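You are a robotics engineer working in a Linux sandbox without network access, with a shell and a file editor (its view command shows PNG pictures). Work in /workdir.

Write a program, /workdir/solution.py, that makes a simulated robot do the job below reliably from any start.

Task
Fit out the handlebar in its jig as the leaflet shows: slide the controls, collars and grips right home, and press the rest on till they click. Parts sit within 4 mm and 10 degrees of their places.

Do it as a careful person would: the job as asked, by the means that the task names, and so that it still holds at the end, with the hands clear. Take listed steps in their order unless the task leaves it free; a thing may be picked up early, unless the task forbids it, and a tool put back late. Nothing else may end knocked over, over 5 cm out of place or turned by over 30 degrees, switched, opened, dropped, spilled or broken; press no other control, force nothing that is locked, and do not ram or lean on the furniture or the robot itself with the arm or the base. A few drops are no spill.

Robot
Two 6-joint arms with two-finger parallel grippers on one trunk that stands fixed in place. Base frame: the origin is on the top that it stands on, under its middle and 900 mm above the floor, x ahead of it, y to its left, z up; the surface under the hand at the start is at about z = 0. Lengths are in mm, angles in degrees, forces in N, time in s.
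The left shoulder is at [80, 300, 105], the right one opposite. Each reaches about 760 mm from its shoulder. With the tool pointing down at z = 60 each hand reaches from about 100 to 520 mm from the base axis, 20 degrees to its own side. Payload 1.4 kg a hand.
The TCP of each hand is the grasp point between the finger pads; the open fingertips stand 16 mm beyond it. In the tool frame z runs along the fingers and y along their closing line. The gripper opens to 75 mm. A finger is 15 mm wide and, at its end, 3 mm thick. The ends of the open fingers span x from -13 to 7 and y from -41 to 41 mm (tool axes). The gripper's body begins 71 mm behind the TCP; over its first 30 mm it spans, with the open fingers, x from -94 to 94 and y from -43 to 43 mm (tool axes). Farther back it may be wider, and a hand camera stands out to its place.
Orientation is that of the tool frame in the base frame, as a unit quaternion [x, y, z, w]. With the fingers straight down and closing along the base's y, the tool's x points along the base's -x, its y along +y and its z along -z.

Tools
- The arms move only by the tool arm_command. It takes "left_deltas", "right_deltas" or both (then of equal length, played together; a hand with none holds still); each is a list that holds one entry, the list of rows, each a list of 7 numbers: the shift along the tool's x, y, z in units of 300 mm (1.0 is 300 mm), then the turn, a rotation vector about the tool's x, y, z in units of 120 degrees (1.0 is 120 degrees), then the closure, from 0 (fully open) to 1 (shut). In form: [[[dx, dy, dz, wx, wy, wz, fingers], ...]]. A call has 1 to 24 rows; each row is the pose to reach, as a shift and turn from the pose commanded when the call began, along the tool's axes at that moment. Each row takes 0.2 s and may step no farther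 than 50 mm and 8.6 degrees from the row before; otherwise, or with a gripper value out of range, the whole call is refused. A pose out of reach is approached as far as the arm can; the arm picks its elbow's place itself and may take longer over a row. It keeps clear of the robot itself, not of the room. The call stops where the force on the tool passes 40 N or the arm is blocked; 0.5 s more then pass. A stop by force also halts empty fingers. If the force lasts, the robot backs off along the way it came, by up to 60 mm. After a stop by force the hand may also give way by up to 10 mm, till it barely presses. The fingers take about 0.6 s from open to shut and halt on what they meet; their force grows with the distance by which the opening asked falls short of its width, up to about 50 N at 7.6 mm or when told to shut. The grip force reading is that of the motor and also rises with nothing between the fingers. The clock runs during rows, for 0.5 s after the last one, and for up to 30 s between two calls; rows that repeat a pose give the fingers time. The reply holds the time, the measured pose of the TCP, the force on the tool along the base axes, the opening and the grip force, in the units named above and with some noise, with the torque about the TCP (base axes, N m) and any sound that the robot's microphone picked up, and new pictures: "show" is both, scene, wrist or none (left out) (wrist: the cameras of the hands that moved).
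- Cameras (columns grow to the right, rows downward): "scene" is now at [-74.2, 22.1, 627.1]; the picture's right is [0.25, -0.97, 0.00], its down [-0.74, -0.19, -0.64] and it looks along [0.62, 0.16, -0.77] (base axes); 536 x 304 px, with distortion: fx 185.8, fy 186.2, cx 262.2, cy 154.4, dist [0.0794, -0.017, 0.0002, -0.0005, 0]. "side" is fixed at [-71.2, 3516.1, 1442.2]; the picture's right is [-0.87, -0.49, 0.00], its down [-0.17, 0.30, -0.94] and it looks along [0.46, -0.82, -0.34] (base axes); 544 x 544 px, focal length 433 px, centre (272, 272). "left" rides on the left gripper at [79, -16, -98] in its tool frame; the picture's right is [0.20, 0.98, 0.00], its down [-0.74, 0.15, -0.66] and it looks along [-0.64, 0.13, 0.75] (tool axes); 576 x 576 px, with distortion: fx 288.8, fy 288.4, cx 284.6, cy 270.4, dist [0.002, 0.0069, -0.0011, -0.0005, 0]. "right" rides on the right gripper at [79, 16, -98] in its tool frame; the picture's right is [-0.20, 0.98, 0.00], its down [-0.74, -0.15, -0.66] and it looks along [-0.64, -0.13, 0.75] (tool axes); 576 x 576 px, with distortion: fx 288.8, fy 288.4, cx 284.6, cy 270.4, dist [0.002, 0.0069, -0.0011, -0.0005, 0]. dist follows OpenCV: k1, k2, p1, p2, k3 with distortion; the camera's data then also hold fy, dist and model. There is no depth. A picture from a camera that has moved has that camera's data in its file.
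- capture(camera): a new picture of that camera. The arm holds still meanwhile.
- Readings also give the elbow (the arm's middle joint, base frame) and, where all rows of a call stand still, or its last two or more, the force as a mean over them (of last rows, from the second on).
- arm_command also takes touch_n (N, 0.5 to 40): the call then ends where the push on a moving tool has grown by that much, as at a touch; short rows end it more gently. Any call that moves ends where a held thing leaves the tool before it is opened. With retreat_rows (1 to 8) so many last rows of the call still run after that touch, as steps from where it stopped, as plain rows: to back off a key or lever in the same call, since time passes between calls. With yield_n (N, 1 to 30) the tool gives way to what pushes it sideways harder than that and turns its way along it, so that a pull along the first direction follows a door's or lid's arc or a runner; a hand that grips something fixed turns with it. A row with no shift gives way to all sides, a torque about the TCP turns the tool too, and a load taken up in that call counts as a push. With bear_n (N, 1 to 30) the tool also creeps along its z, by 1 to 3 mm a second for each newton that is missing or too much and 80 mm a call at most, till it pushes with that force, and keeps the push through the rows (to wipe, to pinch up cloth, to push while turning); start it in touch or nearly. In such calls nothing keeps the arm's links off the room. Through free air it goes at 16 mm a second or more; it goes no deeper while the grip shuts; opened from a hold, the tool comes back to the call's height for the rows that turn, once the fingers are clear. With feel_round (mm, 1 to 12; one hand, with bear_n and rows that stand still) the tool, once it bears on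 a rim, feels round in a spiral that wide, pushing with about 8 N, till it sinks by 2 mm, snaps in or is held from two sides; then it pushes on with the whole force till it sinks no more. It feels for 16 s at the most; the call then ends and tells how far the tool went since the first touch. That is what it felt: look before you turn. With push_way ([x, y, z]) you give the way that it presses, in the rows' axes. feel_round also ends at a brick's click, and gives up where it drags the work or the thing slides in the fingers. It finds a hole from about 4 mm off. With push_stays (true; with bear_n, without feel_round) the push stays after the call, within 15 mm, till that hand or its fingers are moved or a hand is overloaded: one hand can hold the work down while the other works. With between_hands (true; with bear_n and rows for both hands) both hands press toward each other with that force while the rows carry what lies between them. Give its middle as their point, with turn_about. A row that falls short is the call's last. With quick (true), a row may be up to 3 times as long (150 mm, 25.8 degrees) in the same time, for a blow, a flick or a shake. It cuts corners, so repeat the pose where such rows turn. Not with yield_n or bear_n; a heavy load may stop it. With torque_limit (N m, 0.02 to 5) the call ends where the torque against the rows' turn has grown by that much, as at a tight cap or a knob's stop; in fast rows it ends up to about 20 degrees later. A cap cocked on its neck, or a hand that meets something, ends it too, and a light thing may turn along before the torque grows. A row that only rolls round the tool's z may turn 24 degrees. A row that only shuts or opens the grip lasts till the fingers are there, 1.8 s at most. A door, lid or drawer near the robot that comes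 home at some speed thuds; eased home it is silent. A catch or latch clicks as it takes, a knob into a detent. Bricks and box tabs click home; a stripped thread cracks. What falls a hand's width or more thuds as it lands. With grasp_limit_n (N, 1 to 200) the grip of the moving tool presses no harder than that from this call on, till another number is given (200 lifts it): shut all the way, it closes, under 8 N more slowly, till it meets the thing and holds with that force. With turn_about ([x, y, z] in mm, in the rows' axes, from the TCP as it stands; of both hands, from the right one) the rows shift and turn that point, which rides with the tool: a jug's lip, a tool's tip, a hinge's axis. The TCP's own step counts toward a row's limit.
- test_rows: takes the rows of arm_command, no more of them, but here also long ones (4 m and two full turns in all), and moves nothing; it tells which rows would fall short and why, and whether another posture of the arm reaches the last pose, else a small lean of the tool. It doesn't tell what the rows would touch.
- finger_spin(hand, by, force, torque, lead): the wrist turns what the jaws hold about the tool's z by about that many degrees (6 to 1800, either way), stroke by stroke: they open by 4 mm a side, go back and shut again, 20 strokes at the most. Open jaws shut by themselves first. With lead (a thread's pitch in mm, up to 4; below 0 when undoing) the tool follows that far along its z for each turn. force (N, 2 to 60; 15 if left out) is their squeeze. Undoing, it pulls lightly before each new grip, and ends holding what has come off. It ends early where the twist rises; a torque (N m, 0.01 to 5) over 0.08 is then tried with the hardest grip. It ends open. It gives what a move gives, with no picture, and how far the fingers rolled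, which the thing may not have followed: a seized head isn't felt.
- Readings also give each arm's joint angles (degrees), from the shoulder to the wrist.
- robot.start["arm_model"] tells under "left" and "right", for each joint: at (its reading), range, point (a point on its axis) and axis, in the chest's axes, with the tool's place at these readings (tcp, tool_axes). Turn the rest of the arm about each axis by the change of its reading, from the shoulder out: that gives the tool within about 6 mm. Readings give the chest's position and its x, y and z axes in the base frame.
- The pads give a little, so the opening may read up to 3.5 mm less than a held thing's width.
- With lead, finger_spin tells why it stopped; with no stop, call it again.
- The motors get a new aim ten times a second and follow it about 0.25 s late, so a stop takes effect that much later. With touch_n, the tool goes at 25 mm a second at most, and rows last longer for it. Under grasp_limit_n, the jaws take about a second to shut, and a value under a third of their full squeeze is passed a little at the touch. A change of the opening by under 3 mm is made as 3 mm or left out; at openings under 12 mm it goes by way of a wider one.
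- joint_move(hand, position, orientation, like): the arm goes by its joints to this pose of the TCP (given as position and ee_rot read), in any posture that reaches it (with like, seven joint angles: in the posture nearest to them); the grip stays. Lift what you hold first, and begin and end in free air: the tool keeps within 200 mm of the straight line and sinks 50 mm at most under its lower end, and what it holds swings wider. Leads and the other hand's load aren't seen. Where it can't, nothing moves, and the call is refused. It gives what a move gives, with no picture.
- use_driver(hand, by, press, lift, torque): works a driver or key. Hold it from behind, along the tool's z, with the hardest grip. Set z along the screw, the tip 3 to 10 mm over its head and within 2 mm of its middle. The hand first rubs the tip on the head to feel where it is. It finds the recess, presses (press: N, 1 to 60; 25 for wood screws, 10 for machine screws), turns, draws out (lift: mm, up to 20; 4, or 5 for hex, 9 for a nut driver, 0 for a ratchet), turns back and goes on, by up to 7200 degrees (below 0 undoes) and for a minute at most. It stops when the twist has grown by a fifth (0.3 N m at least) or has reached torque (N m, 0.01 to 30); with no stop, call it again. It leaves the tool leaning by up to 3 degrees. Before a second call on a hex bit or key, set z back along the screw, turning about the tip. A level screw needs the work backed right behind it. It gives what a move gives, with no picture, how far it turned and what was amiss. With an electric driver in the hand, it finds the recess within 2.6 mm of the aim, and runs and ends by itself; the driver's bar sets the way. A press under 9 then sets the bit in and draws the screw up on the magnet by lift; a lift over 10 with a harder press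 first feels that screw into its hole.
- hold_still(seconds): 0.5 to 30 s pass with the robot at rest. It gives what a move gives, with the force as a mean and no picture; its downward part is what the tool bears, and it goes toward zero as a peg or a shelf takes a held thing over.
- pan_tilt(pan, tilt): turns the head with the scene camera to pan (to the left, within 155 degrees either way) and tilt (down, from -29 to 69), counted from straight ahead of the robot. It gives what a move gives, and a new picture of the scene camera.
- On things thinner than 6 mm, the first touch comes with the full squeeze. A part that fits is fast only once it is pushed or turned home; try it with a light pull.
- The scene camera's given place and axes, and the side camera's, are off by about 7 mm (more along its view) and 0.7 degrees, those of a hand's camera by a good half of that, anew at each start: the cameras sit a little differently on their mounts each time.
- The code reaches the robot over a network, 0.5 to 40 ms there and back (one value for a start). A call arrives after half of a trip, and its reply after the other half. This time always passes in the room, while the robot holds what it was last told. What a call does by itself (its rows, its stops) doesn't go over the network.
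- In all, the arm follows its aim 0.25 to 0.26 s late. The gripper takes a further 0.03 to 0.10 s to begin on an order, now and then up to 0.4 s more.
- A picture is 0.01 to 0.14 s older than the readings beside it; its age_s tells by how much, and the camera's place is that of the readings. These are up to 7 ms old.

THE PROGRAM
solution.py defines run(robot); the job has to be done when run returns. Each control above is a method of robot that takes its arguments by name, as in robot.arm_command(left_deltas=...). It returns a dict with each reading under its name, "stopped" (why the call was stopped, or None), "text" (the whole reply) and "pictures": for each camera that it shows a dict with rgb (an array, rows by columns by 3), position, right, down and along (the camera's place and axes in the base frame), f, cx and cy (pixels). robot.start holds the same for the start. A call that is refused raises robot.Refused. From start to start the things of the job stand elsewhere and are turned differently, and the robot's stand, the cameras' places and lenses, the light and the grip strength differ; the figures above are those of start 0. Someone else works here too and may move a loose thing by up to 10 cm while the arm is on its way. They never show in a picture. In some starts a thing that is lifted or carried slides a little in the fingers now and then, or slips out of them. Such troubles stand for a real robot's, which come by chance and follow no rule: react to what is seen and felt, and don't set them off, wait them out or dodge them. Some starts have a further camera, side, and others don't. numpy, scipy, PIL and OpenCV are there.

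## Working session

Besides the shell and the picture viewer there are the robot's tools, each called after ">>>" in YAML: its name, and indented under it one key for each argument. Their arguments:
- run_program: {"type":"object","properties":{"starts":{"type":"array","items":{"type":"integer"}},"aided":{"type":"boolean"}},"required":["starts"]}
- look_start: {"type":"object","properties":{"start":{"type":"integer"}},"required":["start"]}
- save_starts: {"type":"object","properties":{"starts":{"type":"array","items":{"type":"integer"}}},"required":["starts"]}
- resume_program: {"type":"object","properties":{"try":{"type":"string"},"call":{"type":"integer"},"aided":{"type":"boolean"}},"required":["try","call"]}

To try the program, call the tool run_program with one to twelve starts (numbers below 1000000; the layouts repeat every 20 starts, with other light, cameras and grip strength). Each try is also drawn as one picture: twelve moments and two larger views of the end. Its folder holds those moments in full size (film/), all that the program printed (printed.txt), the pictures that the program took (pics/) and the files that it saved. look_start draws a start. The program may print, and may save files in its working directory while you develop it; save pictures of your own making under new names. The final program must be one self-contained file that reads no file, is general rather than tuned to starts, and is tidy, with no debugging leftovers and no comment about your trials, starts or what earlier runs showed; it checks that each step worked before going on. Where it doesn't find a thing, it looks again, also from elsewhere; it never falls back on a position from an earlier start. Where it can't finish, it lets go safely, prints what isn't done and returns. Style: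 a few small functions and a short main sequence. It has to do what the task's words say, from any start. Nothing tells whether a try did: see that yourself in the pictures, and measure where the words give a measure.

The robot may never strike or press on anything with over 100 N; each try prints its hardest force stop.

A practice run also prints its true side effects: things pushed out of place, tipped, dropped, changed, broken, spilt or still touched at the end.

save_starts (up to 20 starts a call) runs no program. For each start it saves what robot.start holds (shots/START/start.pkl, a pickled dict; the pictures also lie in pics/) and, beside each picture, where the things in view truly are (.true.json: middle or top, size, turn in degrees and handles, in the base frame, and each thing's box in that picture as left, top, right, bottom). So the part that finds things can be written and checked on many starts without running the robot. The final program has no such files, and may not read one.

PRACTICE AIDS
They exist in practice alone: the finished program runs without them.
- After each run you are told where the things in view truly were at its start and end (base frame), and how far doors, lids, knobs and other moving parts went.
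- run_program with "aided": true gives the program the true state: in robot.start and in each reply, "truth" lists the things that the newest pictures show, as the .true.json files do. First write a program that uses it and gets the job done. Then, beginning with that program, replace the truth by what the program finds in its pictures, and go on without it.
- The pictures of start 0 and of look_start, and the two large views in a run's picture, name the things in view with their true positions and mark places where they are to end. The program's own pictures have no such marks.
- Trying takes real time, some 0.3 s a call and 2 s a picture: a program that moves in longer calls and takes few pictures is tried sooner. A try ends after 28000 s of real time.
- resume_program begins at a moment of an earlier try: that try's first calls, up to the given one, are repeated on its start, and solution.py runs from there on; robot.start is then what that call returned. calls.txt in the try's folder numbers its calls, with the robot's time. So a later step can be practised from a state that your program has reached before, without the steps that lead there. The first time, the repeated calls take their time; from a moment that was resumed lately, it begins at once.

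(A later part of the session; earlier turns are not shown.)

```bash
cd /workdir; cat src/c_picture.py src/d_arm.py
```

```text
# ---------------------------------------------------------------- pictures

class Picture:
    """An undistorted picture of a hand camera. Poses and points are in the camera's axes."""

    def __init__(self, shot):
        self.f = np.array([shot["f"], shot.get("fy", shot["f"])])
        self.centre = np.array([shot["cx"], shot["cy"]]) - 0.5
        self.size = shot["rgb"].shape[1::-1]
        K = np.array([[self.f[0], 0, self.centre[0]], [0, self.f[1], self.centre[1]], [0, 0, 1]])
        maps = cv2.initUndistortRectifyMap(K, np.array(shot.get("dist", np.zeros(5))), None, K, self.size, cv2.CV_32FC1)
        self.rgb = cv2.remap(shot["rgb"], *maps, cv2.INTER_CUBIC, borderMode=cv2.BORDER_REPLICATE)
        tone = cv2.GaussianBlur(np.sqrt(self.rgb.astype(np.float32) + 10), (0, 0), 0.7)
        self.gx, self.gy = cv2.Scharr(tone, -1, 1, 0) / 32, cv2.Scharr(tone, -1, 0, 1) / 32
        xx, yy, xy = (self.gx ** 2).sum(2), (self.gy ** 2).sum(2), (self.gx * self.gy).sum(2)
        grain = np.dstack([xx - yy, 2 * xy]) / (xx + yy + 0.1)[..., None]
        self.grain = {blur: cv2.GaussianBlur(grain, (0, 0), blur) for blur in (4, 2, 1)}

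    def project(self, points):
        return points[..., :2] / np.maximum(points[..., 2:], 1e-3) * self.f + self.centre

    def likeness(self, colour, width):
        """How like the colour each pixel is, in patches up to this width. The brightest grey is taken for white."""
        rgb, colour = cv2.GaussianBlur(self.rgb.astype(np.float32), (0, 0), 1) + 8, np.float32(colour)
        rgb /= rgb[rgb.min(2) >= np.percentile(rgb.min(2), 85)].mean(0)
        value = rgb.max(2)
        tint = ((rgb / value[..., None] - colour / colour.max()) ** 2).sum(2)
        like = np.exp(-tint / 0.07 - np.log(value / colour.max()) ** 2 / 0.3)
        return cv2.morphologyEx(like, cv2.MORPH_TOPHAT, np.ones((width, width)))

    def uncovered(self, blockers):
        """1 for each pixel that shows none of the blockers, else 0."""
        mask = np.ones(self.size[::-1], np.float32)
        for shape, T in blockers:
            quads = carry(T, shape.quads[shape.facing(inv(T)[:3, 3])])
            for quad in np.int32(self.project(quads[(quads[..., 2] > 5).all(1)]).round()):
                cv2.fillConvexPoly(mask, quad, 0)
        return mask

    def visible(self, group, T, others):
        """Outline points of a group of (shape, pose) at T that are in plain view, with the edges' normals."""
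        placed, found = [(shape, T @ at) for shape, at in group], []
        for shape, at in placed:
            points, ways = shape.outline(inv(at)[:3, 3], 3.5 / self.f[0])
            found.append(np.c_[carry(at, points), ways @ at[:3, :3].T])
        found = np.concatenate(found)
        pixels = self.project(found[:, :3])
        found = found[(found[:, 2] > 30) & ((pixels > 5) & (pixels < np.subtract(self.size, 6))).all(1)]
        points, ways = np.hsplit(found[~hidden(found[:, :3], placed + others)], 2)
        along = unit(ways[:, :2] * points[:, 2:] - points[:, :2] * ways[:, 2:])
        return carry(inv(T), points), np.c_[-along[:, 1], along[:, 0]]

    def slopes(self, points, normals, T):
        """How many pixels each point moves along its normal as T shifts and turns."""
        seen = carry(T, points)
        slope = normals * self.f / seen[:, 2:]
        slope = np.c_[slope, -(slope * seen[:, :2]).sum(1) / seen[:, 2]] @ T[:3, :3]
        return np.c_[slope, np.cross(points, slope)]

    def search(self, points, normals, T, spread):
        """The pose within the spread round T at which most points fall on edges of their own direction."""
        keep, root = slice(None, None, 1 + len(points) // 200), np.linalg.cholesky(spread)
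        points, (a, b), J = points[keep], normals[keep].T, self.slopes(points, normals, T)[keep] @ root
        moves = np.concatenate([np.tile(np.eye(3)[:, None], (1, len(points), 1)), np.cross(np.eye(3)[:, None], points)])
        moves, best = root.T @ (moves @ T[:3, :3].T).reshape(6, -1), np.zeros((1, 6))
        for blur, jitter, share in ((4, 30, 1.1), (4, 4, 0.5), (2, 2, 0.5), (2, 1, 0.5), (1, 0.7, 0.5), (1, 0.4, 0.5)):
            steps = np.linalg.cholesky(inv(np.eye(6) / share ** 2 + J.T @ J / len(J) / jitter ** 2))
            tries = np.r_[best, best[RANDOM.integers(len(best), size=1000)] + RANDOM.normal(size=(1000, 6)) @ steps.T]
            pixels = self.project(np.float32(carry(T, points) + (tries @ moves).reshape(len(tries), -1, 3)))
            grain = cv2.remap(self.grain[blur], np.float32(pixels), None, cv2.INTER_LINEAR)
            score = (grain[..., 0] * (a * a - b * b) + grain[..., 1] * 2 * a * b).mean(1) - 0.003 * (tries ** 2).sum(1)
            best = tries[np.argsort(-score)[:60]]
        return T @ twist(root @ best[0])

    def nearest_edges(self, pixels, normals, reach):
        """How far along each normal the likeliest edge lies, and its strength."""
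        steps = np.arange(-np.ceil(reach) - 1, np.ceil(reach) + 1.5)
        places = (pixels[:, None] + steps[:, None] * normals[:, None]).astype(np.float32)
        gx, gy = (cv2.remap(g, places, None, cv2.INTER_LINEAR) for g in (self.gx, self.gy))
        a, b = normals.T[..., None, None]
        strength = np.maximum(norm(gx * a + gy * b, axis=2) - norm(gx * b - gy * a, axis=2), 0)
        before, here, after = strength[:, :-2], strength[:, 1:-1], strength[:, 2:]
        offset = steps[1:-1] + np.clip((before - after) / np.minimum(2 * (before - 2 * here + after), -1e-9), -1, 1)
        merit = ((here >= before) & (here > after)) * np.sqrt(here) * np.exp(-(offset / reach) ** 2)
        best = np.arange(len(pixels)), merit.argmax(1)
        return offset[best], here[best] * (merit[best] > 0)

    def fit(self, group, guess, spread, others):
        """Pose of a rigid group, its covariance, and the share of its outline that the picture bears out."""
        T, prior = guess, inv(spread)
        for stage, reach in enumerate((None, 4, 3, 2, 2, 1.5, 1.5)):
            if stage in (0, 1, 4):
                points, normals = self.visible(group, T, others)
                if len(points) < 12:
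                    return guess, spread, 0.0
            if reach is None:
                T = self.search(points, normals, T, spread)
                continue
            pixels = self.project(carry(T, points))
            offset, strength = self.nearest_edges(pixels, normals, reach)
            for _ in range(3):
                miss = offset + ((pixels - self.project(carry(T, points))) * normals).sum(1)
                J = self.slopes(points, normals, T)
                weight = np.minimum(strength / 0.3, 1) / (1 + (3 * miss / reach) ** 2) / 2
                information = prior + J.T @ (J * weight[:, None])
                T = T @ twist(np.linalg.solve(information, J.T @ (weight * miss) + prior @ between(T, guess)))
        return T, inv(information), np.mean((abs(miss) < 1) & (strength > 0.1))


# ---------------------------------------------------------------- arms

JOINTS = [0, 1, 3, 4, 5, 6]
STIFFNESS = np.repeat([80e3, 10e3], 3)                   # of the joints, in N mm a radian
PLAY = np.radians([0.3, 0.3, 0.3, 0.5, 0.5, 0.7])        # what a joint's reading is off by from move to move
OPEN = 75.0


class Setback(Exception):
    """A step did not work."""


def friction(q):
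    """How far friction keeps each joint behind its aim; the shoulder's grows with its load."""
    return np.radians([0.35, 0.85 + 0.75 * np.sin(q[1]), 0.9, 0.75, 0.78, 0.75])


def gape(width, more):
    """The opening that clears a thing of this width; fingers that only push stay shut."""
    return min(width + more, OPEN) if width else 0


class Arm:
    """An arm whose flaws (place of its foot, joint offsets, play) are learnt from its pictures of the jig."""

    def __init__(self, robot, side):
        self.robot, self.side, self.outward = robot, side, 1 if side == "left" else -1
        model = robot.start["arm_model"][side]
        self.rest, self.limits = np.radians(model["at"])[JOINTS], np.radians(model["range"])[JOINTS]
        pivots = np.array(model["point"])[JOINTS]
        self.axes, self.pivots = unit(np.array(model["axis"])[JOINTS]), pivots - pivots[0]
        self.tcp = pose(model["tcp"] - pivots[0], Rotation.from_matrix(np.transpose(model["tool_axes"])).as_matrix())
        self.foot = pose(pivots[0] + robot.start["chest position"])
        self.base, self.located = pose((-280, 0, TABLE)), False
        self.flaws = np.zeros(18)
        self.spread = np.diag(np.r_[30, 30, 12, np.radians([0.7, 0.7, 5] + [2] * 6), PLAY] ** 2)
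        self.q, self.aim, self.lag, self.sag = self.rest, self.rest, np.zeros(6), np.zeros(6)
        self.asked, self.work, self.held, self.hold, self.width = OPEN, None, None, np.eye(4), 0
        self.note(robot.start)
        self.mount = self.find_mount(robot.start["pictures"][side])

    def note(self, reply):
        """Takes over the readings; the play of each joint that has moved is unknown again."""
        q = np.radians(reply[self.side + "_joint angles"])[JOINTS]
        self.read = pose(reply[self.side + "_position"], Rotation.from_quat(reply[self.side + "_ee_rot"]).as_matrix())
        kept = np.r_[np.ones(12), np.exp(-abs(q - self.q) / np.radians(6))]
        self.flaws *= kept
        self.spread = self.spread * np.outer(kept, kept) + np.diag((1.02 - kept ** 2) * np.r_[np.zeros(12), PLAY] ** 2)
        self.spread[:6, :6] += doubt(0.1, 0.01)
        self.q, self.opening, self.force = q, reply[self.side + "_opening"], np.array(reply[self.side + "_force"])

    def find_mount(self, shot):
        """Where the camera truly sits on the tool, from how it sees the fingers."""
        stated = pose(shot["position"], Rotation.from_matrix(np.c_[shot["right"], shot["down"], shot["along"]]).as_matrix())
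        guess = inv(stated) @ self.read
        beyond = [(Shape(box(-110, 20, 90, -101, -50)), guess)]
        return inv(Picture(shot).fit(fingers(self.opening), guess, doubt(4, 0.3), beyond)[0])

    def chain(self, q):
        """The tool's pose from the foot at these joint angles, and its Jacobian in the tool's axes."""
        T, axes, pivots = np.eye(4), [], []
        for axis, pivot, angle in zip(self.axes, self.pivots, q - self.rest):
            axes.append(T[:3, :3] @ axis)
            pivots.append(carry(T, pivot))
            R = cv2.Rodrigues(axis * angle)[0]
            T = T @ pose(pivot - R @ pivot, R)
        T = T @ self.tcp
        return T, np.c_[np.cross(axes, T[:3, 3] - pivots) @ T[:3, :3], axes @ T[:3, :3]].T

    def tool(self, q=None, flaws=None):
        """Where the tool truly is at these readings."""
        q, flaws = self.q if q is None else q, self.flaws if flaws is None else flaws
        return self.base @ self.foot @ twist(flaws[:6]) @ self.chain(q + flaws[6:12] + flaws[12:])[0]

    def joints(self, goal, near=None):
        """The readings at which the tool is at the goal; at a joint's limit it gives up its turn first."""
        offsets, goal = self.flaws[6:12] + self.flaws[12:], inv(self.base @ self.foot @ twist(self.flaws[:6])) @ goal
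        q = np.array([self.axes[0, 2] * np.arctan2(goal[1, 3], goal[0, 3]), 0.4, 1.8, 0.9, 1.57, 0]) if near is None else near
        weight, (low, high) = np.repeat([1, 20], 3), self.limits.T + [[0.02], [-0.02]]
        for _ in range(30):
            T, J = self.chain(q + offsets)
            J, miss = J * weight[:, None], between(T, goal) * weight
            step = np.linalg.solve(J.T @ J + np.eye(6), J.T @ miss)
            J[:, ((q <= low) & (step < 0)) | ((q >= high) & (step > 0))] = 0
            step = np.linalg.solve(J.T @ J + np.eye(6), J.T @ miss)
            q = np.clip(q + step * min(1, 0.4 / (abs(step).max() + 1e-9)), low, high)
            if abs(step).max() < 1e-3:
                break
        return q

    def leeway(self, goal, force=np.zeros(3)):
        """Degrees left to the nearest joint limit with the tool pushing at the goal; below 0 if it is out of reach."""
        q = self.joints(goal)
        miss, aims = between(self.tool(q), goal), np.array([q, q + self.load(q, force)])
        return np.degrees(np.min([aims - self.limits[:, 0], self.limits[:, 1] - aims]) - norm(miss[3:])) - norm(miss[:3])

    def line(self, first, last):
        """Joint angles from first to last that take the tool along a straight line and turn it evenly."""
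        start, goal = self.tool(first), self.tool(last)
        way, path = between(start, goal), []
        for share in np.linspace(0, 1, 2 + int(norm(way[:3]) / 12 + abs(last - first).max() / 0.15)):
            q = first + share * (last - first)
            T = start @ twist(share * way)
            path.append(self.joints(T if norm(way[3:]) < 0.3 else pose(T[:3, 3], self.tool(q)[:3, :3]), q))
        return path

    def load(self, q, force):
        """How far the aims must lie beyond the joints for the held part, or the fingertips, to push with this force."""
        force = force @ self.tool(q)[:3, :3]
        point = (self.hold if self.held else FINGERTIP)[:3, 3]
        return self.chain(q)[1].T @ np.r_[force, np.cross(point, force)] / STIFFNESS

    def course(self, path, pace, force=np.zeros(3), shake=0.0):
        """Aims, one for each row, that lead through the joint angles of the path at pace mm a row.

        Each lies ahead by what friction and the push take. A fading shake at the end frees the joints of friction.
        """
        q, aims, paces, band = self.q, [self.aim], [], friction(path[-1])
        for goal, speed in zip(path, np.broadcast_to(pace, len(path))):
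            load = self.sag + self.load(goal, force)
            for there in np.linspace(q, goal, 2 + int(abs(goal - q).max() / 0.03))[1:]:
                self.lag, q = np.clip(self.lag + 20 * (there - q), -band, band), there
                aims.append(q + load + self.lag)
                paces.append(speed)
        poses = [self.chain(aim)[0] for aim in aims]
        steps = np.array([between(A, B) for A, B in zip(poses, poses[1:])])
        cost = np.maximum(norm(steps[:, :3], axis=1) / paces, norm(steps[:, 3:], axis=1) / 0.12)
        cost = np.cumsum(np.r_[0, cost + 1e-6])
        marks = np.linspace(0, cost[-1], 2 + int(cost[-1]))[1:]
        aims = list(np.transpose([np.interp(marks, cost, column) for column in np.transpose(aims)]))
        if shake:
            swings = np.linspace(shake, 0.85, 6) * np.tile([1, -1], 3)
            aims += [q + load + swing * band * [1, 1, -1, 1, 1, 1] for swing in swings.repeat(2)] + [q + load]
            self.lag = np.zeros(6)
        return np.clip(aims, *self.limits.T)

    def rows(self, aims):
        start, scale = self.chain(self.aim)[0], np.repeat([300, np.radians(120)], 3)
        return [[*map(float, between(start, self.chain(aim)[0]) / scale), 1 - self.asked / OPEN] for aim in aims]

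    def follow(self, path, pace, shake=0.0):
        """Moves through free air, and learns from where the joints come to rest how far they hang."""
        play({self: self.course(path, pace, shake=shake)}, wait=3)
        miss, band = self.aim - self.q - self.sag, friction(self.q) * (0.1 if shake else 1.3)
        self.lag = np.clip(miss, -band, band)
        miss = miss - self.lag
        if abs(miss).max() > np.radians(1.5):
            self.stand()
        else:
            self.sag = np.clip(self.sag + np.clip(0.7 * miss, -0.005, 0.005), -0.015, 0.015)
        if abs(miss).max() > np.radians(3):
            raise Setback("the hand met something on its way")

    def way_to(self, goal):
        return self.line(self.q, self.joints(goal, self.q))

    def move(self, goal, pace=8, shake=0.0):
        self.follow(self.way_to(goal), pace, shake)

    def stand(self):
        """Sets the aims on the joints as they stand, since a stop leaves them at a pose that isn't told."""
        self.aim, self.lag, T = self.q, np.zeros(6), self.read
        with suppress(self.robot.Refused):
            take_in([self], self.robot.joint_move(hand=self.side, position=T[:3, 3].tolist(),
                                                  orientation=Rotation.from_matrix(T[:3, :3]).as_quat().tolist()))

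    def grip(self, opening, newtons=200):
        """Sets the fingers. The robot may end the call as they let go; the opening then tells how things stand."""
        self.asked = opening
        with suppress(Setback):
            play({self: [self.aim]}, wait=2 if newtons > 50 else 9, grasp_limit_n=newtons)

    def release(self):
        """Opens the fingers with no push left on them, so that the hand stays where it is."""
        self.stand()
        self.held = None
        self.grip(gape(self.width, 10))
        self.stand()

    def learn(self, picture, group, others):
        """Corrects the flaws by a fit of the group, which stands in the world but may have been nudged."""
        def view(flaws):
            return inv(self.tool(flaws=flaws) @ self.mount)
        guess, fits = view(self.flaws), []
        J = np.transpose([between(guess, view(self.flaws + 1e-4 * e)) / 1e-4 for e in np.eye(18)])
        for nudged in (0, 1):
            before = self.spread + nudged * np.pad(doubt((4, 4, 2), (0.3, 0.3, 0.8)), (0, 12))
            T, left, quality = picture.fit(group, guess, J @ before @ J.T, others)
            fits.append((quality - 0.07 * nudged, T, left, before))
            if quality > 0.65:
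                break
        quality, T, left, before = max(fits, key=lambda fit: fit[0])
        if quality > 0.45:
            spread = J @ before @ J.T
            gain = before @ J.T @ inv(spread)
            for _ in range(3):
                self.flaws = self.flaws + gain @ between(view(self.flaws), T)
            self.spread = before - gain @ (spread - left) @ gain.T
        return quality


def take_in(arms, reply):
    """Notes the readings of the arms that moved, and puts clicks and pops down to the parts that they work on."""
    sounds = str(reply.get("heard"))
    for arm in arms:
        arm.note(reply)
        if arm.work:
            arm.work.heard = max(arm.work.heard + (sounds.count("snap") - sounds.count("pop")) / len(arms), 0)


def play(courses, wait=0, **options):
    """Takes one arm or both through their aims and then waits so many rows."""
    count, robot = max(map(len, courses.values())) + wait, next(iter(courses)).robot
    for first in range(0, count, 24):
        aims = {arm: [course[min(i, len(course) - 1)] for i in range(first, min(first + 24, count))]
                for arm, course in courses.items()}
        try:
            reply = robot.arm_command(**{arm.side + "_deltas": [arm.rows(aims[arm])] for arm in courses}, **options)
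        except robot.Refused as refusal:
            raise Setback(f"a move was refused ({refusal})")
        take_in(courses, reply)
        for arm in courses:
            arm.aim = aims[arm][-1]
            if reply["stopped"] or "out of reach" in reply["text"]:
                arm.stand()
        if reply["stopped"]:
            raise Setback("the hand was stopped")
    return reply
```

```bash
cd /workdir; cat src/e_looking.py src/g_main.py
```

```text
# ---------------------------------------------------------------- looking

FIELD = np.dstack(np.mgrid[-110:170:4, -440:440:4])      # where things are looked for


def scenery(parts, but=None):
    return [(JIG, np.eye(4))] + [(part.shape, part.pose) for part in parts if part.pose is not None and part is not but]


class View(Picture):
    """A new picture of an arm's camera, with the camera's pose in the world."""

    def __init__(self, arm):
        super().__init__(play({arm: [arm.aim]}, wait=1, show="wrist")["pictures"][arm.side])
        self.camera = arm.tool() @ arm.mount
        self.hand = [(shape, inv(arm.mount) @ T) for shape, T in hand(arm.opening)]

    def blockers(self, things):
        return self.hand + [(shape, inv(self.camera) @ T) for shape, T in things]

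    def shown(self, shape, T, things):
        """How much of the outline of a shape at T is in plain view."""
        return len(self.visible([(shape, np.eye(4))], inv(self.camera) @ T, self.blockers(things))[0])

    def measure(self, shape, guess, spread, things):
        """The pose of a shape near the guess, and how well the picture bears it out."""
        T, _, quality = self.fit([(shape, np.eye(4))], inv(self.camera) @ guess, spread, self.blockers(things))
        return self.camera @ T, quality


def coverage(views, maps, points, yaws):
    """For each yaw and each place of the field, the mean of the views' maps (value, weight) at the points."""
    votes = np.zeros((len(yaws), *FIELD.shape[:2], 2), np.float32)
    for point in points:
        level, plane = np.dstack([FIELD, np.full(FIELD.shape[:2], point[2])]), 0
        for view, values in zip(views, maps):
            seen = carry(inv(view.camera), level).astype(np.float32)
            weight = (seen[..., 2:] > 30) / (1 + (seen[..., 2:] / 300) ** 4) / len(points)
            plane = plane + weight * cv2.remap(values, view.project(seen).astype(np.float32), None, cv2.INTER_LINEAR)
        for layer, yaw in zip(votes, yaws):
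            layer += np.roll(plane, -np.int32(np.round(carry(turn("z", yaw), point)[:2] / 4)), (0, 1))
    return votes[..., 0] / (votes[..., 1] + 0.3)


def spot(views, colours, width, lying, yaws, things, count):
    """Scores and poses at which a thing's coloured points fall best on their colours; the first yaw is the likeliest."""
    masks = [view.uncovered(view.blockers(things)) for view in views]
    apart = abs((yaws[:, None] - yaws + 180) % 360 - 180)
    score, found = (1 - apart[0] / 600)[:, None, None], []
    for points, colour in colours:
        maps = [np.dstack([view.likeness(colour, width) * mask, mask]) for view, mask in zip(views, masks)]
        score = score * coverage(views, maps, carry(lying, points), yaws) ** (1 / len(colours))
    for _ in range(count):
        k, i, j = np.unravel_index(score.argmax(), score.shape)
        found.append((score[k, i, j], pose((*FIELD[i, j], 0)) @ turn("z", yaws[k]) @ lying))
        score[apart[k] <= 30, max(i - 4, 0):i + 5, max(j - 4, 0):j + 5] = 0
    return found


def find_jig(arm, view):
    """Moves the world's origin to the jig, if the picture shows it."""
    yaws = np.array(sorted(range(-40, 41, 4), key=abs))
    fits = [view.measure(JIG, T, doubt(10, 3), []) for _, T in spot([view], JIG_COLOURS, 301, np.eye(4), yaws, [], 4)]
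    T, quality = max(fits, key=lambda fit: fit[1])
    if quality > 0.55 and view.shown(JIG, T, []) > 300:
        origin = pose((*T[:2, 3], 0)) @ turn("z", heading(T))
        arm.base, arm.located = inv(origin) @ arm.base, True


def find(part, views, parts, turned):
    """Looks for the part on the mat, by its colours and then by its outline. Returns whether it is there."""
    things, best, part.pose = scenery(parts, part), 0, None
    yaws = heading(part.home) + turned + np.array(sorted(range(-90, 91, 15), key=abs))
    colours = [(skin[RANDOM.choice(len(skin), 24)], colour) for skin, colour in zip(part.shape.skins, part.colours)]
    width = 2 * max(int(np.ptp(part.shape.skins[0], axis=0).min()), 8) + 5
    for score, guess in spot(views, colours, width, part.lying, yaws, things, 30):
        if score < max(0.12, 1.1 * best):
            break
        nearest = sorted(views, key=lambda view: -view.shown(part.shape, guess, things))[:3]
        fits = [view.measure(part.shape, guess, part.unsure(5, 10), things) for view in nearest]
        weights = np.array([quality ** 4 + 1e-6 for _, quality in fits])
        quality = np.average([quality for _, quality in fits], weights=weights)
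        merit = score * quality ** 2 * (0.3 if part.on_bar and guess[1, 3] * part.way[1] > 60 else 1)
        if quality > 0.5 and merit > best:
            part.pose, best = guess @ twist(np.average([between(guess, T) for T, _ in fits], 0, weights)), merit
    return part.pose is not None


def see_jig(arm, view, parts):
    """Corrects the arm's flaws by the view, if it shows enough of the jig and the parts that are fitted."""
    fixed = scenery([part for part in parts if part.fitted])
    loose = view.blockers(scenery([part for part in parts if not part.fitted])[1:])
    if len(view.visible(fixed, inv(view.camera), loose)[0]) > 120:
        arm.learn(view, fixed, loose)
    view.camera = arm.tool() @ arm.mount


def see_held(arm, view, parts):
    """Corrects the hold on the part in the hand. Its size tells little of its distance, and it may have slid down."""
    def measured(mm, degrees, way, more):
        spread = doubt(mm, degrees * part.spins / (4 if part.round else 1)) + more * np.pad(np.outer(way, way), (0, 3))
        return view.measure(rubber(arm.opening) if part.soft else part.shape, guess, spread, scenery(parts, part))
    part, guess = arm.held, arm.tool() @ arm.hold
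    near, far = measured(1.2, 1.5, unit(carry(inv(guess), view.camera[:3, 3])), -1.2), measured(3.5, 7, guess[2, :3], 40)
    T, quality = far if far[1] > near[1] + 0.2 else near
    if arm.opening < arm.width - 8 or (part.soft and quality < 0.3):
        arm.held, part.pose = None, part.pose if part.engaged() else None
        raise Setback(f"the {part.name} slipped out of the fingers")
    part.pose = T if quality > 0.45 else guess
    arm.hold = inv(arm.tool()) @ part.pose


def look(arm, parts):
    """Takes a view and learns from it where the hand and the part in it are."""
    view = View(arm)
    if arm.held:
        arm.held.pose = arm.tool() @ arm.hold
    see_jig(arm, view, parts)
    if arm.held:
        see_held(arm, view, parts)
    return view


def see_part(arm, part, spread, parts):
    """Takes a view and measures a part that is not in the hand. Returns whether it is still near its last place."""
    T, quality = look(arm, parts).measure(part.shape, part.levelled(), spread, scenery(parts, part))
    if quality > 0.45:
        part.pose = T
    return quality > 0.45


# ---------------------------------------------------------------- the job

def hand_for(part, arms, parts):
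    """The arm at the part's end of the bar; for the other parts the arm that holds it, or that can take it best."""
    if part.on_bar:
        return max(arms, key=lambda arm: arm.outward * part.home[1, 3])
    return max(arms, key=lambda arm: np.inf if arm.held is part else plan_hold(arm, part, parts)[0])


def recover(arm, parts):
    """Frees the hand after a setback. It keeps hold of a part, and stays where that part is already on."""
    arm.stand()
    if arm.held:
        with suppress(Setback):
            look(arm, parts)
    if not arm.held:
        arm.grip(max(arm.asked, gape(arm.width, 10)))
    if not (arm.held and arm.held.engaged()):
        withdraw(arm)


def persist(arms, step, parts):
    """Does one step, and after a setback goes on from how things stand."""
    team = []
    for _ in range(10):
        try:
            for arm in team:
                recover(arm, parts)
            if any(part.pose is None for part in step):
                park(arms, parts)
                survey([arm for arm in arms if not arm.held], parts)
            if any(part.pose is None for part in step):
                break
            team = [hand_for(part, arms, parts) for part in step]
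            park([arm for arm in arms if arm not in team], parts)
            return fit(team, step, parts)
        except Setback as setback:
            print(f"Setback: {setback}.")
    raise Setback(f"the {step[0].name} could not be {'found' if step[0].pose is None else 'fitted'}")


def put_away(arm, parts):
    """Frees the hand of a part that could not be fitted: it stays on the jig, or goes back to where it lay."""
    recover(arm, parts)
    if arm.held and not arm.held.engaged():
        lay_down(arm, arm.held.taken_at, parts)
    if arm.held:
        arm.release()
        withdraw(arm)


def run(robot):
    arms, parts = [Arm(robot, side) for side in ("right", "left")], leaflet()
    try:
        survey(arms, parts)
        for step in steps(parts):
            persist(arms, step, parts)
        park(arms[:1], parts)
        straighten(arms[1], next(part for part in parts if part.shape is BRAKE), parts)
    except Setback as setback:
        print(f"Giving up: {setback}.")
        for arm in arms:
            with suppress(Setback):
                put_away(arm, parts)
    with suppress(Setback):
        park(arms, parts)
    missing = [part.name for part in parts if not part.fitted]
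    print("Not fitted: " + ", ".join(missing) if missing else "All parts are fitted.")
```

```bash
cd /workdir; cat src/f_job.py
```

```text
# ---------------------------------------------------------------- moving among the things

HOVER = 32           # height over its hold from which the hand comes down on a part
LOOKOUTS = [(-25, 170, 81, -75, 30), (-30, 100, 111, -10, 22), (-20, 230, 96, 0, 20), (-15, 300, 55, -10, 15)]


def station(arm, x, y, z, yaw, lean):
    """A pose of the tool; y and yaw count toward the arm's own side."""
    return pose((x, y * arm.outward, z)) @ pointing(yaw * arm.outward, lean)


def obstacles(parts, but):
    return cKDTree(np.concatenate([carry(T, shape.skin) for shape, T in scenery(parts, but)]))


def before_leaflet(points):
    return AHEAD + (points[..., 2] - MAT) / 5 - points[..., 0]


def motor_gap(arm, T):
    """The gap between the leaflet and the motor that stands out from the wrist, away from the arm's foot."""
    away = (carry(T, WRIST) - carry(arm.base, arm.foot[:3, 3])) * (1, 1, 0)
    motor = carry(T, WRIST) + 54 * unit(away - away @ T[:3, 2] * T[:3, 2])
    return before_leaflet(motor) - 33 if LEAFLET[0] - 30 < motor[1] < LEAFLET[1] + 30 else np.inf


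def clearances(arm, tools, opening, tree):
    """For each tool pose the least gap, up to 20 mm, between the hand with what it holds and anything else.

    The place of the hand's body is less surely known than that of the fingers, so it keeps a margin.
    """
    solids = hand(opening) + [(CAMERA, arm.mount)] + ([(arm.held.shape, arm.hold)] if arm.held else [])
    points = np.concatenate([carry(T, shape.skin[::5 if shape is PALM else 2]) for shape, T in solids])
    margins, points = 3 * (points[:, 2] < -60), np.array([carry(T, points) for T in tools])
    gaps = tree.query(points, distance_upper_bound=24)[0] - margins, points[..., 2] - MAT, before_leaflet(points)
    return np.minimum(np.min(gaps, axis=(0, 2)), [motor_gap(arm, T) for T in tools]).clip(max=20)


def travel(arm, goal, parts):
    """Takes the tool to the goal by the first way that is clear: direct, or up, over and down."""
    def over(q, height, ahead):
        T = arm.tool(q)
        return arm.joints(pose((min(T[0, 3], ahead), T[1, 3], max(T[2, 3], height)), T[:3, :3]), q)
    end, tree, ways = arm.joints(goal), obstacles(parts, arm.held), []
    for height, ahead in [(height, x) for height in (MAT, -20, 20, 50, 80, 110) for x in (AHEAD, 70)]:
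        stops = [arm.q, over(arm.q, height, ahead), over(end, height, ahead), end]
        path = np.concatenate([arm.line(first, last) for first, last in zip(stops, stops[1:])])
        tools = np.array([arm.tool(q) for q in path])
        gaps = clearances(arm, tools, max(arm.opening, arm.asked), tree)
        wanted = np.min([gaps[i] + norm(tools[:, :3, 3] - tools[i, :3, 3], axis=1) / 4 for i in (0, -1)], 0).clip(max=18)
        ways.append((np.maximum(wanted - 1 - gaps, 0).sum(), gaps, path))
        if ways[-1][0] == 0:
            break
    _, gaps, path = min(ways, key=lambda way: way[0])
    if gaps.min() < min(gaps[0], gaps[-1], 8) - 3:
        raise Setback("there is no clear way for the hand")
    arm.follow(path, np.where(gaps < 17, 12, 30))


def withdraw(arm):
    arm.move(shifted(arm.tool(), UP * 25 - arm.tool()[:3, 2] * 15))


def park(arms, parts):
    for arm in arms:
        goal = arm.base @ station(arm, 230, 340, 180, -20, 20)
        if not arm.held and norm(between(arm.tool(), goal)[:3]) > 30:
            travel(arm, goal, parts)


# ---------------------------------------------------------------- finding everything

def locate(arm):
    """Looks for the jig from high up, from one place after another. Returns the view that shows it."""
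    arm.move(arm.base @ station(arm, 230, 300, 190, 0, 20), pace=25)
    for y in (50, 170, -40, 290):
        arm.move(arm.base @ station(arm, 215, y, 205, -20, 25), pace=30)
        view = View(arm)
        find_jig(arm, view)
        if arm.located:
            see_jig(arm, view, [])
            return view
    raise Setback("the jig is not to be seen")


def tour(arm, parts, aside=0):
    views = [] if arm.located else [locate(arm)]
    for x, y, *rest in LOOKOUTS:
        travel(arm, station(arm, x + aside, y + aside, *rest), parts)
        views.append(look(arm, parts))
    park([arm], parts)
    return views


def survey(arms, parts):
    """Finds the parts whose places aren't known, the coloured ones first; for any that is missing it looks again."""
    views = []
    for aside in (0, 35):
        views += [view for arm in arms for view in tour(arm, parts, aside)]
        for part in sorted(parts, key=lambda part: np.ptp(part.colours[0]) < 0.1):
            if part.pose is None and not find(part, views, parts, 0) and aside:
                find(part, views, parts, 180)
            if part.pose is not None and part.found_at is None:
                part.found_at = part.levelled()
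        if all(part.pose is not None for part in parts):
            return


# ---------------------------------------------------------------- picking

def plan_hold(arm, part, parts):
    """Merit, number and goal of the hold that leaves the most room at both ends, and a view of the part.

    The goal is its home or else, for a part that was moved into a corner, the place where it was found.
    """
    def room(T, away, opening, enough):
        gap = min(arm.leeway(T), arm.leeway(shifted(T, away))) - 2
        if gap > 0:
            gap = min(gap, clearances(arm, [T, shifted(T, away)], opening, tree).min())
        return np.clip(gap / enough, 0, 1) ** 2

    def in_view(T, at):
        eye = inv(T @ arm.mount)
        blockers = [(shape, eye @ there) for shape, there in scenery(parts, part)]
        return 1.1 - hidden(carry(eye @ at, part.shape.skin[::5]), blockers).mean()
    tree, plans, lying = obstacles(parts, part), [(0, 0, None)], part.levelled()
    moved = not (part.cradled or part.caught) and norm(lying[:3, 3] - part.found_at[:3, 3]) > 10
    for rank, (hold, width) in enumerate(choices := part.choices()):
        start, end, opening = lying @ hold, part.home @ hold, gape(width, part.slack)
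        merit = room(start, UP * HOVER, opening, 7) * np.exp(-rank / len(choices) / 2 - 2 * part.shunned.count((arm, rank)))
        if merit:
            merit *= in_view(shifted(start, UP * HOVER), lying) * in_view(start, lying)
            fitting = room(end, -part.way * (part.entry + 15), gape(width, 8), 5) * in_view(end, part.home) ** 3
            strain = min(arm.leeway(end, part.way * 28 * part.clicks) - 5, 0) / 3
            plans.append((merit * fitting * np.exp(strain), rank, part.home))
            if moved:
                plans.append((merit * room(part.found_at @ hold, UP * HOVER, opening, 7) / 5, rank, part.found_at))
    return max(plans, key=lambda plan: plan[0])


def reach_for(arm, part, parts):
    """Brings the fingers round the part; they come down once they are seen to be above it. Returns hold and goal."""
    merit, rank, goal = plan_hold(arm, part, parts)
    if not merit:
        part.pose = part.pose if part.engaged() else None
        raise Setback(f"there is no room to take the {part.name}")
    hold, arm.width = part.choices()[rank]
    arm.work, arm.asked, part.pose = part, gape(arm.width, part.slack), part.levelled()
    planned = part.pose
    travel(arm, shifted(part.pose @ hold, UP * HOVER), parts)
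    for _ in range(3):
        if not see_part(arm, part, part.unsure(7, 10), parts) and not part.engaged():
            part.pose = None
            raise Setback(f"the {part.name} is not where it was")
        if not part.cradled and norm(between(planned, part.pose)[:3]) > 10:
            raise Setback(f"the {part.name} has been moved")
        above = shifted(part.pose @ hold, UP * HOVER)
        off = norm(between(arm.tool(), above)[:3])
        if off > 2.5:
            arm.move(above, pace=6)
        if off < 10:
            break
    part.shunned.append((arm, rank))
    for attempt in range(3):
        arm.move(part.pose @ hold, pace=6, shake=1.3 * (attempt > 1 or part.round))
        see_part(arm, part, part.unsure(2.5, 3), parts)
        off = norm(between(arm.tool(), part.pose @ hold)[:3])
        if off < (1.4 if part.round else 2):
            break
    if off > 5:
        raise Setback(f"the hand does not get to the {part.name}")
    part.shunned.pop()
    return hold, goal


def pick(arm, part, parts):
    hold, goal = reach_for(arm, part, parts)
    arm.grip(arm.width - 2.5 if part.soft else 0)
    if not -5 < arm.opening - arm.width < 1.6:
        raise Setback(f"the fingers missed the {part.name}")
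    arm.held, arm.hold = part, inv(arm.tool()) @ part.pose
    arm.hold[1, 3] = inv(hold)[1, 3]
    if not part.engaged():
        part.taken_at = part.taken_at if part.presses else part.levelled()
        arm.move(shifted(arm.tool(), UP * HOVER))
    look(arm, parts)
    if goal is not part.home:
        lay_down(arm, goal, parts)
        raise Setback(f"the {part.name} needs another hold")


def lay_down(arm, place, parts):
    part = arm.held
    travel(arm, shifted(place, UP * HOVER) @ inv(arm.hold), parts)
    align(arm, shifted(place, UP * 15), parts)
    play(pushing(arm, place, -UP, 4), wait=2)
    arm.release()
    part.pose = place
    withdraw(arm)


def back_up(arm, part, parts):
    """Sets the shut fingertips against the back of a part that only lacks its click."""
    hold, _ = reach_for(arm, part, parts)
    if not part.engaged():
        raise Setback(f"the {part.name} has come off")
    play({arm: arm.course(arm.way_to(shifted(part.pose @ hold, 7 * part.way)), 2)}, wait=2)


# ---------------------------------------------------------------- fitting

def align(arm, target, parts):
    """Brings the held part to the target in free air, by eye."""
    part = arm.held
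    for attempt in range(4):
        arm.move(target @ inv(arm.hold), pace=6, shake=1.5 * (attempt > 0))
        look(arm, parts)
        miss = carry(part.pose, part.nose) - carry(target, part.nose)
        if norm(np.cross(miss, part.way)) < 1 and norm(between(part.pose, target)[3:]) < 0.035:
            return


def pushing(arm, target, force, pace, shake=0.0):
    """The course that takes the held part toward the target, pushing with this force."""
    return {arm: arm.course(arm.way_to(target @ inv(arm.hold)), pace, force, shake)}


def thread(arm, part, parts):
    """Puts the held part over the bar's end. Later tries feel their way down across the end, a little to each side."""
    aim = np.array([(0, 0, 1.5, -1.5, 3, -3)[part.tries % 6], 0, -0.8 * (part.shape in (COLLAR, GRIP, CAP))])
    on, sweep = shifted(part.before_home(max(part.entry - 6, 0)), aim), UP * 4 * (part.tries > 0)
    align(arm, shifted(part.before_home(part.entry + 7), aim + sweep), parts)
    if part.tries:
        play(pushing(arm, shifted(on, sweep), 2 * part.way, 6))
        play(pushing(arm, shifted(on, -sweep), 2 * part.way, 0.7))
    play(pushing(arm, on, 2 * part.way, 6, shake=1.6), wait=2)
    if part.clicks:
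        play(pushing(arm, shifted(part.home, -2 * UP), 2.5 * part.way - 1.5 * UP, 3, shake=1.5), wait=2)


def insert(arm, part, parts):
    """Dips an edge of the held part past the socket's rim, draws it against the rim's wall and sets the part level.

    Then it tugs the part aside, which takes it off the rim if it isn't in.
    """
    def dipped(edge):
        slope, nose = np.minimum(1.5 / foot, 0.12) * edge, carry(part.home, part.nose)
        return pose(nose + UP * (RIM - 1.5)) @ twist((0, 0, 0, -slope[1], slope[0], 0)) @ pose(-nose) @ part.home

    def room(edge):
        T = shifted(dipped(edge), UP * 6) @ inv(arm.hold)
        return min(arm.leeway(T) - 3, clearances(arm, [T], arm.opening, tree)[0])
    foot, tree = part.shape.skin[part.shape.skin[:, 2] < part.nose[2] + 0.1, :2].max(0), obstacles(parts, part)
    back, aside = unit(arm.tool()[:2, :2].T)
    edges = [-1.4 * back, 1.4 * back] if part.round else [(1, 1), (1, -1), (-1, 1), (-1, -1)]
    edge = sorted(edges, key=room, reverse=True)[part.tries % len(edges)]
    T, wall = dipped(edge), np.r_[edge, 0] * (-1 if part.shape is COVER else 1)
    short = shifted(T, -wall * (3.5 if part.round else 2.5))
    align(arm, shifted(short, UP * 11), parts)
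    play(pushing(arm, shifted(short, -1.5 * UP), 0 * UP, 3), wait=1)
    play(pushing(arm, shifted(T, wall), 2.2 * wall - 2.2 * UP, 4, shake=1.5))
    play(pushing(arm, part.before_home(1.2), wall - 4 * UP, 3, shake=1.6))
    aside = np.r_[aside, 0] * np.copysign(1, aside @ wall[:2])
    play(pushing(arm, shifted(part.before_home(1.2), 3 * aside), 1.5 * aside - 2.5 * UP, 3, shake=1.5), wait=1)


def has_caught(part, view):
    """Whether the held part is on the bar, or has stayed in its fitting; the view tells little along its ray."""
    if not part.clicks:
        return part.shortfall() < part.entry - 3.5
    miss, ray = part.pose[:3, 3] - part.before_home(1.3)[:3, 3], unit(part.pose[:3, 3] - view.camera[:3, 3])
    return norm(np.cross(miss, ray)) < 2.8 and abs(miss @ ray) < 6 and miss[2] < 2.6


def engage(arm, part, parts):
    """Gets the held part on the bar or into its socket. If that fails, a part that needs no cradle is laid down again."""
    part.caught = False
    travel(arm, part.before_home(part.entry + 20) @ inv(arm.hold), parts)
    look(arm, parts)
    for _ in range(4):
        (thread if part.on_bar else insert)(arm, part, parts)
        part.tries += 1
        part.caught = has_caught(part, look(arm, parts))
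        if part.engaged():
            return
        part.caught = False
    if not (part.cradled or part.presses):
        withdraw(arm)
        lay_down(arm, part.taken_at, parts)
    raise Setback(f"the {part.name} does not go on")


def slide(arm, part, parts):
    """Slides the held part along the bar till it is home, pushing harder where it sticks."""
    force = 2
    while force < 13:
        left = part.shortfall()
        goal = max(left - (14 if left > part.entry - 10 else 48), 0)
        force = force if goal else max(force, 5)
        play(pushing(arm, part.before_home(goal), force * part.way, 8, shake=1.5 * (force > 2)), wait=2)
        look(arm, parts)
        if not goal and part.shortfall() < 1.8:
            return
        if not goal or part.shortfall() > (left + goal) / 2:
            force += 2.5
    if not part.seated():
        raise Setback(f"the {part.name} sticks on the bar")


def clicked(step):
    return sum(part.heard for part in step) >= sum(part.clicks for part in step)


def bear(arms, force):
    """Pushes the held parts on from where the joints stand. The arms stop by themselves at what they can't bear."""
    with suppress(Setback):
        play({arm: arm.course([arm.q], 6 if force else 15, force * arm.work.way) for arm in arms}, wait=2)


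def press(arms, step):
    """Presses the held parts harder and harder till they click, and lets the arms unbend again."""
    for force in (11, 16, 21, 26, 31, 36, 42):
        if not clicked(step):
            bear(arms, force)
    bear(arms, 0)
    bear(arms, 0)


def let_go(arm, part, parts):
    """Opens the fingers, draws back, and looks where the part sits."""
    arm.release()
    withdraw(arm)
    see_part(arm, part, part.unsure(2.5, 3), parts)


def fit(arms, step, parts):
    """Fits the parts of a step, one for each of these arms, going on from wherever they are."""
    for arm, part in zip(arms, step):
        if not arm.held:
            (back_up if part.clicks and part.engaged() else pick)(arm, part, parts)
        if not part.engaged():
            engage(arm, part, parts)
    if part.clicks:
        press(arms, step)
    else:
        slide(arm, part, parts)
    if not (clicked(step) or part.on_bar):
        part.presses += 1
        part.caught = bool(arm.held) and part.presses > 1 and has_caught(part, look(arm, parts))
        if arm.held and not part.caught:
            raise Setback(f"the {part.name} does not click")
    for arm, part in zip(arms, step):
        part.pose = part.home
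        let_go(arm, part, parts)
    if not (clicked(step) and all(part.seated() for part in step)):
        raise Setback(f"the {step[0].name} is not home")
    for part in step:
        part.pose, part.fitted = part.at_rest(), True


def straighten(arm, part, parts):
    """Turns the brake lever back up in the play of its ring, with a light grip that leaves it home."""
    hold, arm.width = part.holds[0]
    arm.work, arm.asked = None, gape(arm.width, 16)
    travel(arm, shifted(part.pose @ hold, UP * HOVER), parts)
    for height in (HOVER, 0, 0):
        look(arm, parts)
        arm.move(shifted(part.pose @ hold, UP * height), pace=6)
    arm.grip(0, newtons=7)
    play({arm: arm.course(arm.way_to(turn("y", -5) @ arm.tool()), 1, np.array([-2, 0, -1]), shake=1.2)}, wait=1)
    arm.release()
    withdraw(arm)
```

```bash
cd /workdir; cat dev/lg.sh; cat dev/hooks.py; cat dev/full.py; cat dev/rp.py; ls runs | tail -30
```

```text
#!/bin/bash
# lg.sh run lo hi [step]
awk -v lo=$2 -v hi=$3 '{n=$1; gsub(/[][]/,"",n); if (n+0>=lo && n+0<=hi) print}' /workdir/runs/$1/log.txt | grep -v -E "survey|TEXT stops so far: [0-9]+$" | sed 's/light switch/switch/; s/brake lever/brake/; s/right /R/; s/left /L/; s/  */ /g; s/\[ /[/g; s/true-est/d/; s/\.0 tilt/ t/; s/yaw //' | cut -c1-${W:-190}


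# ================= dev hooks
import pickle, time, traceback
np.set_printoptions(precision=1, suppress=True, linewidth=220)
LOG = open('log.txt', 'w'); REC = []; FITS = []; CALL = [0]; LAST = {'r': {}}; ARMS = {}; TRUTH = {}
_print = print
def log(*a): _print(f'[{CALL[0]}]', *a, file=LOG, flush=True)
SHAPES = {id(v): k for k, v in list(globals().items()) if isinstance(v, Shape)}; SHAPES.update({id(v): k for k, v in FINGERS.items()})
class Spy:
    def __init__(s, robot): s.robot, s.start, s.Refused = robot, robot.start, robot.Refused
    def __getattr__(s, name):
        def call(**kw):
            CALL[0] += 1
            t = time.time(); r = getattr(s.robot, name)(**kw); LAST['r'] = r; r['wall'] = (t, time.time())
            r['aims'] = {k: (a.aim.copy(), a.sag.copy()) for k, a in ARMS.items()}
            REC.append((name, kw, {k: ({c: {a: b for a, b in p.items() if a != 'rgb'} for c, p in v.items()} if k == 'pictures' else v) for k, v in r.items()}))
            extra = [l for l in r['text'].split('\n') if l.strip() and not l.startswith(('time', 'left_', 'right_', 'chest', 'head pan', 'left joints', 'right joints', 'stops so far'))]
            if extra or name != 'arm_command': log('TEXT', name[:5], ' | '.join(extra)[:130], 'F', r['left_force'], r['right_force'])
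            if CALL[0] % 100 == 0: dump()
            return r
        return call
_init = Arm.__init__
def init(s, robot, side): _init(s, robot, side); ARMS[side] = s
Arm.__init__ = init
_fit = Picture.fit
def fit_(s, group, guess, spread, others):
    out = _fit(s, group, guess, spread, others); nm = lambda g: [(SHAPES.get(id(a), 'GRIP'), T) for a, T in g]
    if not LAST.get('finding'): FITS.append(dict(call=CALL[0], group=nm(group), guess=guess, spread=spread, others=nm(others), out=out))
    return out
Picture.fit = fit_
def v6(T):
    v = between(np.eye(4), T); return np.r_[v[:3], np.degrees(v[3:])]
def truth(part):
    key = part.name.split()[-1]
    c = [t for t in LAST['r'].get('truth') or [] if key in t['name'] and (key not in ('grip', 'display') or t['name'].split()[-1] == key)]
    c.sort(key=lambda t: norm(np.array(t['centre']) - [250, 70, 94] - part.pose[:3, 3]))
    if not c: return ''
    sk = carry(part.pose, part.shape.skin); mid = (sk.min(0) + sk.max(0)) / 2
    return f"true-est {np.array(c[0]['centre']) - [250, 70, 94] - mid} yaw {c[0]['yaw']} tilt {c[0]['tilt']}"
def tell(arm, part, tag):
    qs = ' '.join(('j' if f['group'][0][0] == 'JIG' else '') + '%d' % (100 * f['out'][2]) for f in FITS[-5:] if f['call'] == CALL[0])
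    rel = np.r_[part.pose[:3, 3] - part.home[:3, 3], v6(pose(R=part.pose[:3, :3] @ part.home[:3, :3].T))[3:]]
    log(f"{tag} {part.name} q {qs} rel", rel, 'tcp', carry(inv(part.pose), arm.tool()[:3, 3]), 'f', arm.force, 'op', arm.opening, truth(part))
def wrap(name, after=None, before=None):
    f = globals()[name]
    def g(*a, **k):
        if before: before(*a, **k)
        try: out = f(*a, **k)
        except Setback as e: log('SETBACK in', name, e); raise
        if after: after(out, *a, **k)
        return out
    globals()[name] = g
wrap('see_held', lambda out, arm, *a: tell(arm, arm.held, 'held'))
wrap('see_part', lambda out, arm, part, *a: tell(arm, part, 'seen' if out else 'UNSEEN'))
def found(out, part, *a):
    LAST['finding'] = False
    if not out: return log('MISSING', part.name)
    e = min((part.pose[:2, 3] - np.subtract(v, (250, 70)) for k, v in KNOWN.items() if k == part.name or 'signal' in k and 'signal' in part.name), key=norm)
    log('found', part.name, e, round((heading(part.pose) - heading(part.home) + 180) % 360 - 180))
wrap('find', found, lambda *a: LAST.update(finding=True))
def planned(out, arm, part, parts):
    if not LAST.pop('reach', 0) or not out[0]: return
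    hold, w = part.choices()[out[1]]
    log('PLAN', part.name, arm.side, 't', LAST['r'].get('time'), 'lean', round(np.degrees(np.arccos(-hold[2, 2]))), 'yaw', [round(np.degrees(np.arctan2(-T[0, 1], T[1, 1]))) for T in (part.pose @ hold, out[2] @ hold)], w, 'merit %.2f' % out[0], '' if out[2] is part.home else 'RELAY')
wrap('plan_hold', planned); wrap('reach_for', None, lambda *a: LAST.update(reach=1))
def tried(c, part, view):
    miss, ray = part.pose[:3, 3] - part.before_home(1.3)[:3, 3], unit(part.pose[:3, 3] - view.camera[:3, 3]); side = unit(np.cross(ray, UP))
    if not part.on_bar: log('TRY', part.name, '|', 0, int(c), part.tries, part.heard, '%.1f %.1f %.1f' % (miss @ ray, miss @ side, miss @ np.cross(side, ray)), '| [0. 0.]', truth(part), 'z', part.pose[2, 3].round(1))
wrap('has_caught', tried)
for _n in ('pick', 'thread', 'slide', 'press', 'let_go', 'insert', 'recover', 'survey', 'park', 'inspect', 'put_away', 'back_up', 'straighten', 'lay_down'):
    if _n in globals(): wrap(_n, None, None if _n == 'park' else lambda *a, _n=_n: log('>>', _n))
def print(*a):
    log('PRINT', *a)
    if not str(a[0]).startswith('Setback'): _print(*a)
def dump():
    pickle.dump(dict(rec=REC, fits=FITS), open('rec.pkl', 'wb'))
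KNOWN = {'light switch': (386, 102), 'bell': (378, 212), 'throttle': (320, -200), 'brake lever': (290, 292), 'right collar': (240, -204), 'left collar': (240, 308), 'right grip': (382, -254),
         'left grip': (382, 358), 'right end cap': (240, -252), 'left end cap': (240, 356), 'display': (378, 158), 'cover': (308, -276), 'key': (360, -174), 'lamp': (379, 267), 'right signal': (336, -142), 'left signal': (388, -142)}
main = globals().get('run')
def run(robot):
    t0 = time.process_time()
    try: experiment(Spy(robot))
    except Exception: log(traceback.format_exc()); _print(traceback.format_exc()[-200:])
    log('END cpu', time.process_time() - t0, 'time', LAST['r'].get('time')); dump()
def which(robot): return int(round(robot.start['left_position'][2] * 10 + robot.start['right_position'][2] * 10))
def experiment(robot): main(robot)
# helpers for recorded runs: Run(name).shot(call) / .picture(call) / .fits ; CLI: rp.py out scale cols [-f] run:call[:x0,y0,x1,y1] ...
import pickle,sys,os,glob
exec(open('/workdir/dev/core.py').read()); np.set_printoptions(precision=1,suppress=True,linewidth=220)
def v6(T):
    v = between(np.eye(4), T); return np.r_[v[:3], np.degrees(v[3:])]
def shapes(g): return [((FINGERS[n] if n in FINGERS else globals()[n]),T) for n,T in g if n is not None]
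class Run:
    def __init__(s,name):
        s.dir=f'/workdir/runs/{name}'; d=pickle.load(open(s.dir+'/rec.pkl','rb')); s.rec,s.fits=d['rec'],d['fits']
        files=sorted((f for f in glob.glob(s.dir+'/pics/*.png') if not os.path.basename(f).startswith('000')),key=lambda f:(int(os.path.basename(f).split('_')[0]),f))
        calls=[(i+1,c) for i,(n,k,r) in enumerate(s.rec) for c in sorted(r.get('pictures') or {})]
        s.files=dict(zip(calls,files)); s.side={i:c for i,c in calls}
        if len(calls)!=len(files): print('pics',len(files),'calls',len(calls))
    def shot(s,call,side=None):
        side=side or s.side[call]; return dict(s.rec[call-1][2]['pictures'][side],rgb=cv2.imread(s.files[call,side])[...,::-1].copy())
    def picture(s,call,side=None): return Picture(s.shot(call,side))
def overlay(P,items,sc,box=None):
    x0,y0,x1,y1=box or (0,0,*P.size); im=cv2.resize(P.rgb[y0:y1,x0:x1,::-1],None,fx=sc,fy=sc,interpolation=cv2.INTER_CUBIC)
    for group,T,others,col in items:
        pts,_=P.visible(group,T,others)
        for u,v in (P.project(carry(T,pts))-(x0,y0)+0.5)*sc: cv2.circle(im,(int(u),int(v)),0 if sc<1.5 else 1,col,-1)
    return im[::-1,::-1].copy()
def sheet(out,ims,cols):
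    H=max(i.shape[0] for i in ims); W=max(i.shape[1] for i in ims); ims=[cv2.copyMakeBorder(i,0,H-i.shape[0],0,W-i.shape[1],0) for i in ims]
    while len(ims)%cols: ims.append(np.zeros_like(ims[0]))
    cv2.imwrite(out,np.vstack([np.hstack(ims[r:r+cols]) for r in range(0,len(ims),cols)]))
if __name__=='__main__':
    a=sys.argv[1:]; fit='-f' in a; a=[x for x in a if x!='-f']; runs={}; ims=[]; box=None
    for spec in a[3:]:
        p=spec.split(':')
        if p[0]: name=p[0]
        R=runs.get(name) or runs.setdefault(name,Run(name)); call=int(p[1])
        if len(p)>2: box=tuple(map(int,p[2].split(',')))
        items=[(shapes(f['group']),f['out'][0],shapes(f['others']),(0,255,255) if f['group'][0][0]=='JIG' else (255,0,255)) for f in R.fits if f['call']==call and fit]
        im=overlay(R.picture(call),items,float(a[1]),box); cv2.putText(im,f'{name[-2:]}:{call}',(3,14),0,0.5,(0,255,255),1); ims.append(im)
    sheet(a[0],ims,int(a[2]))
017_start46
017_start47
017_start48
017_start49
017_start50
017_start51
019_start52
019_start53
019_start54
019_start55
019_start56
019_start57
019_start58
019_start59
019_start60
019_start61
019_start62
019_start63
020_start39
020_start46
020_start47
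020_start50
020_start64
020_start65
020_start66
020_start67
020_start68
020_start69
020_start70
020_start71
```

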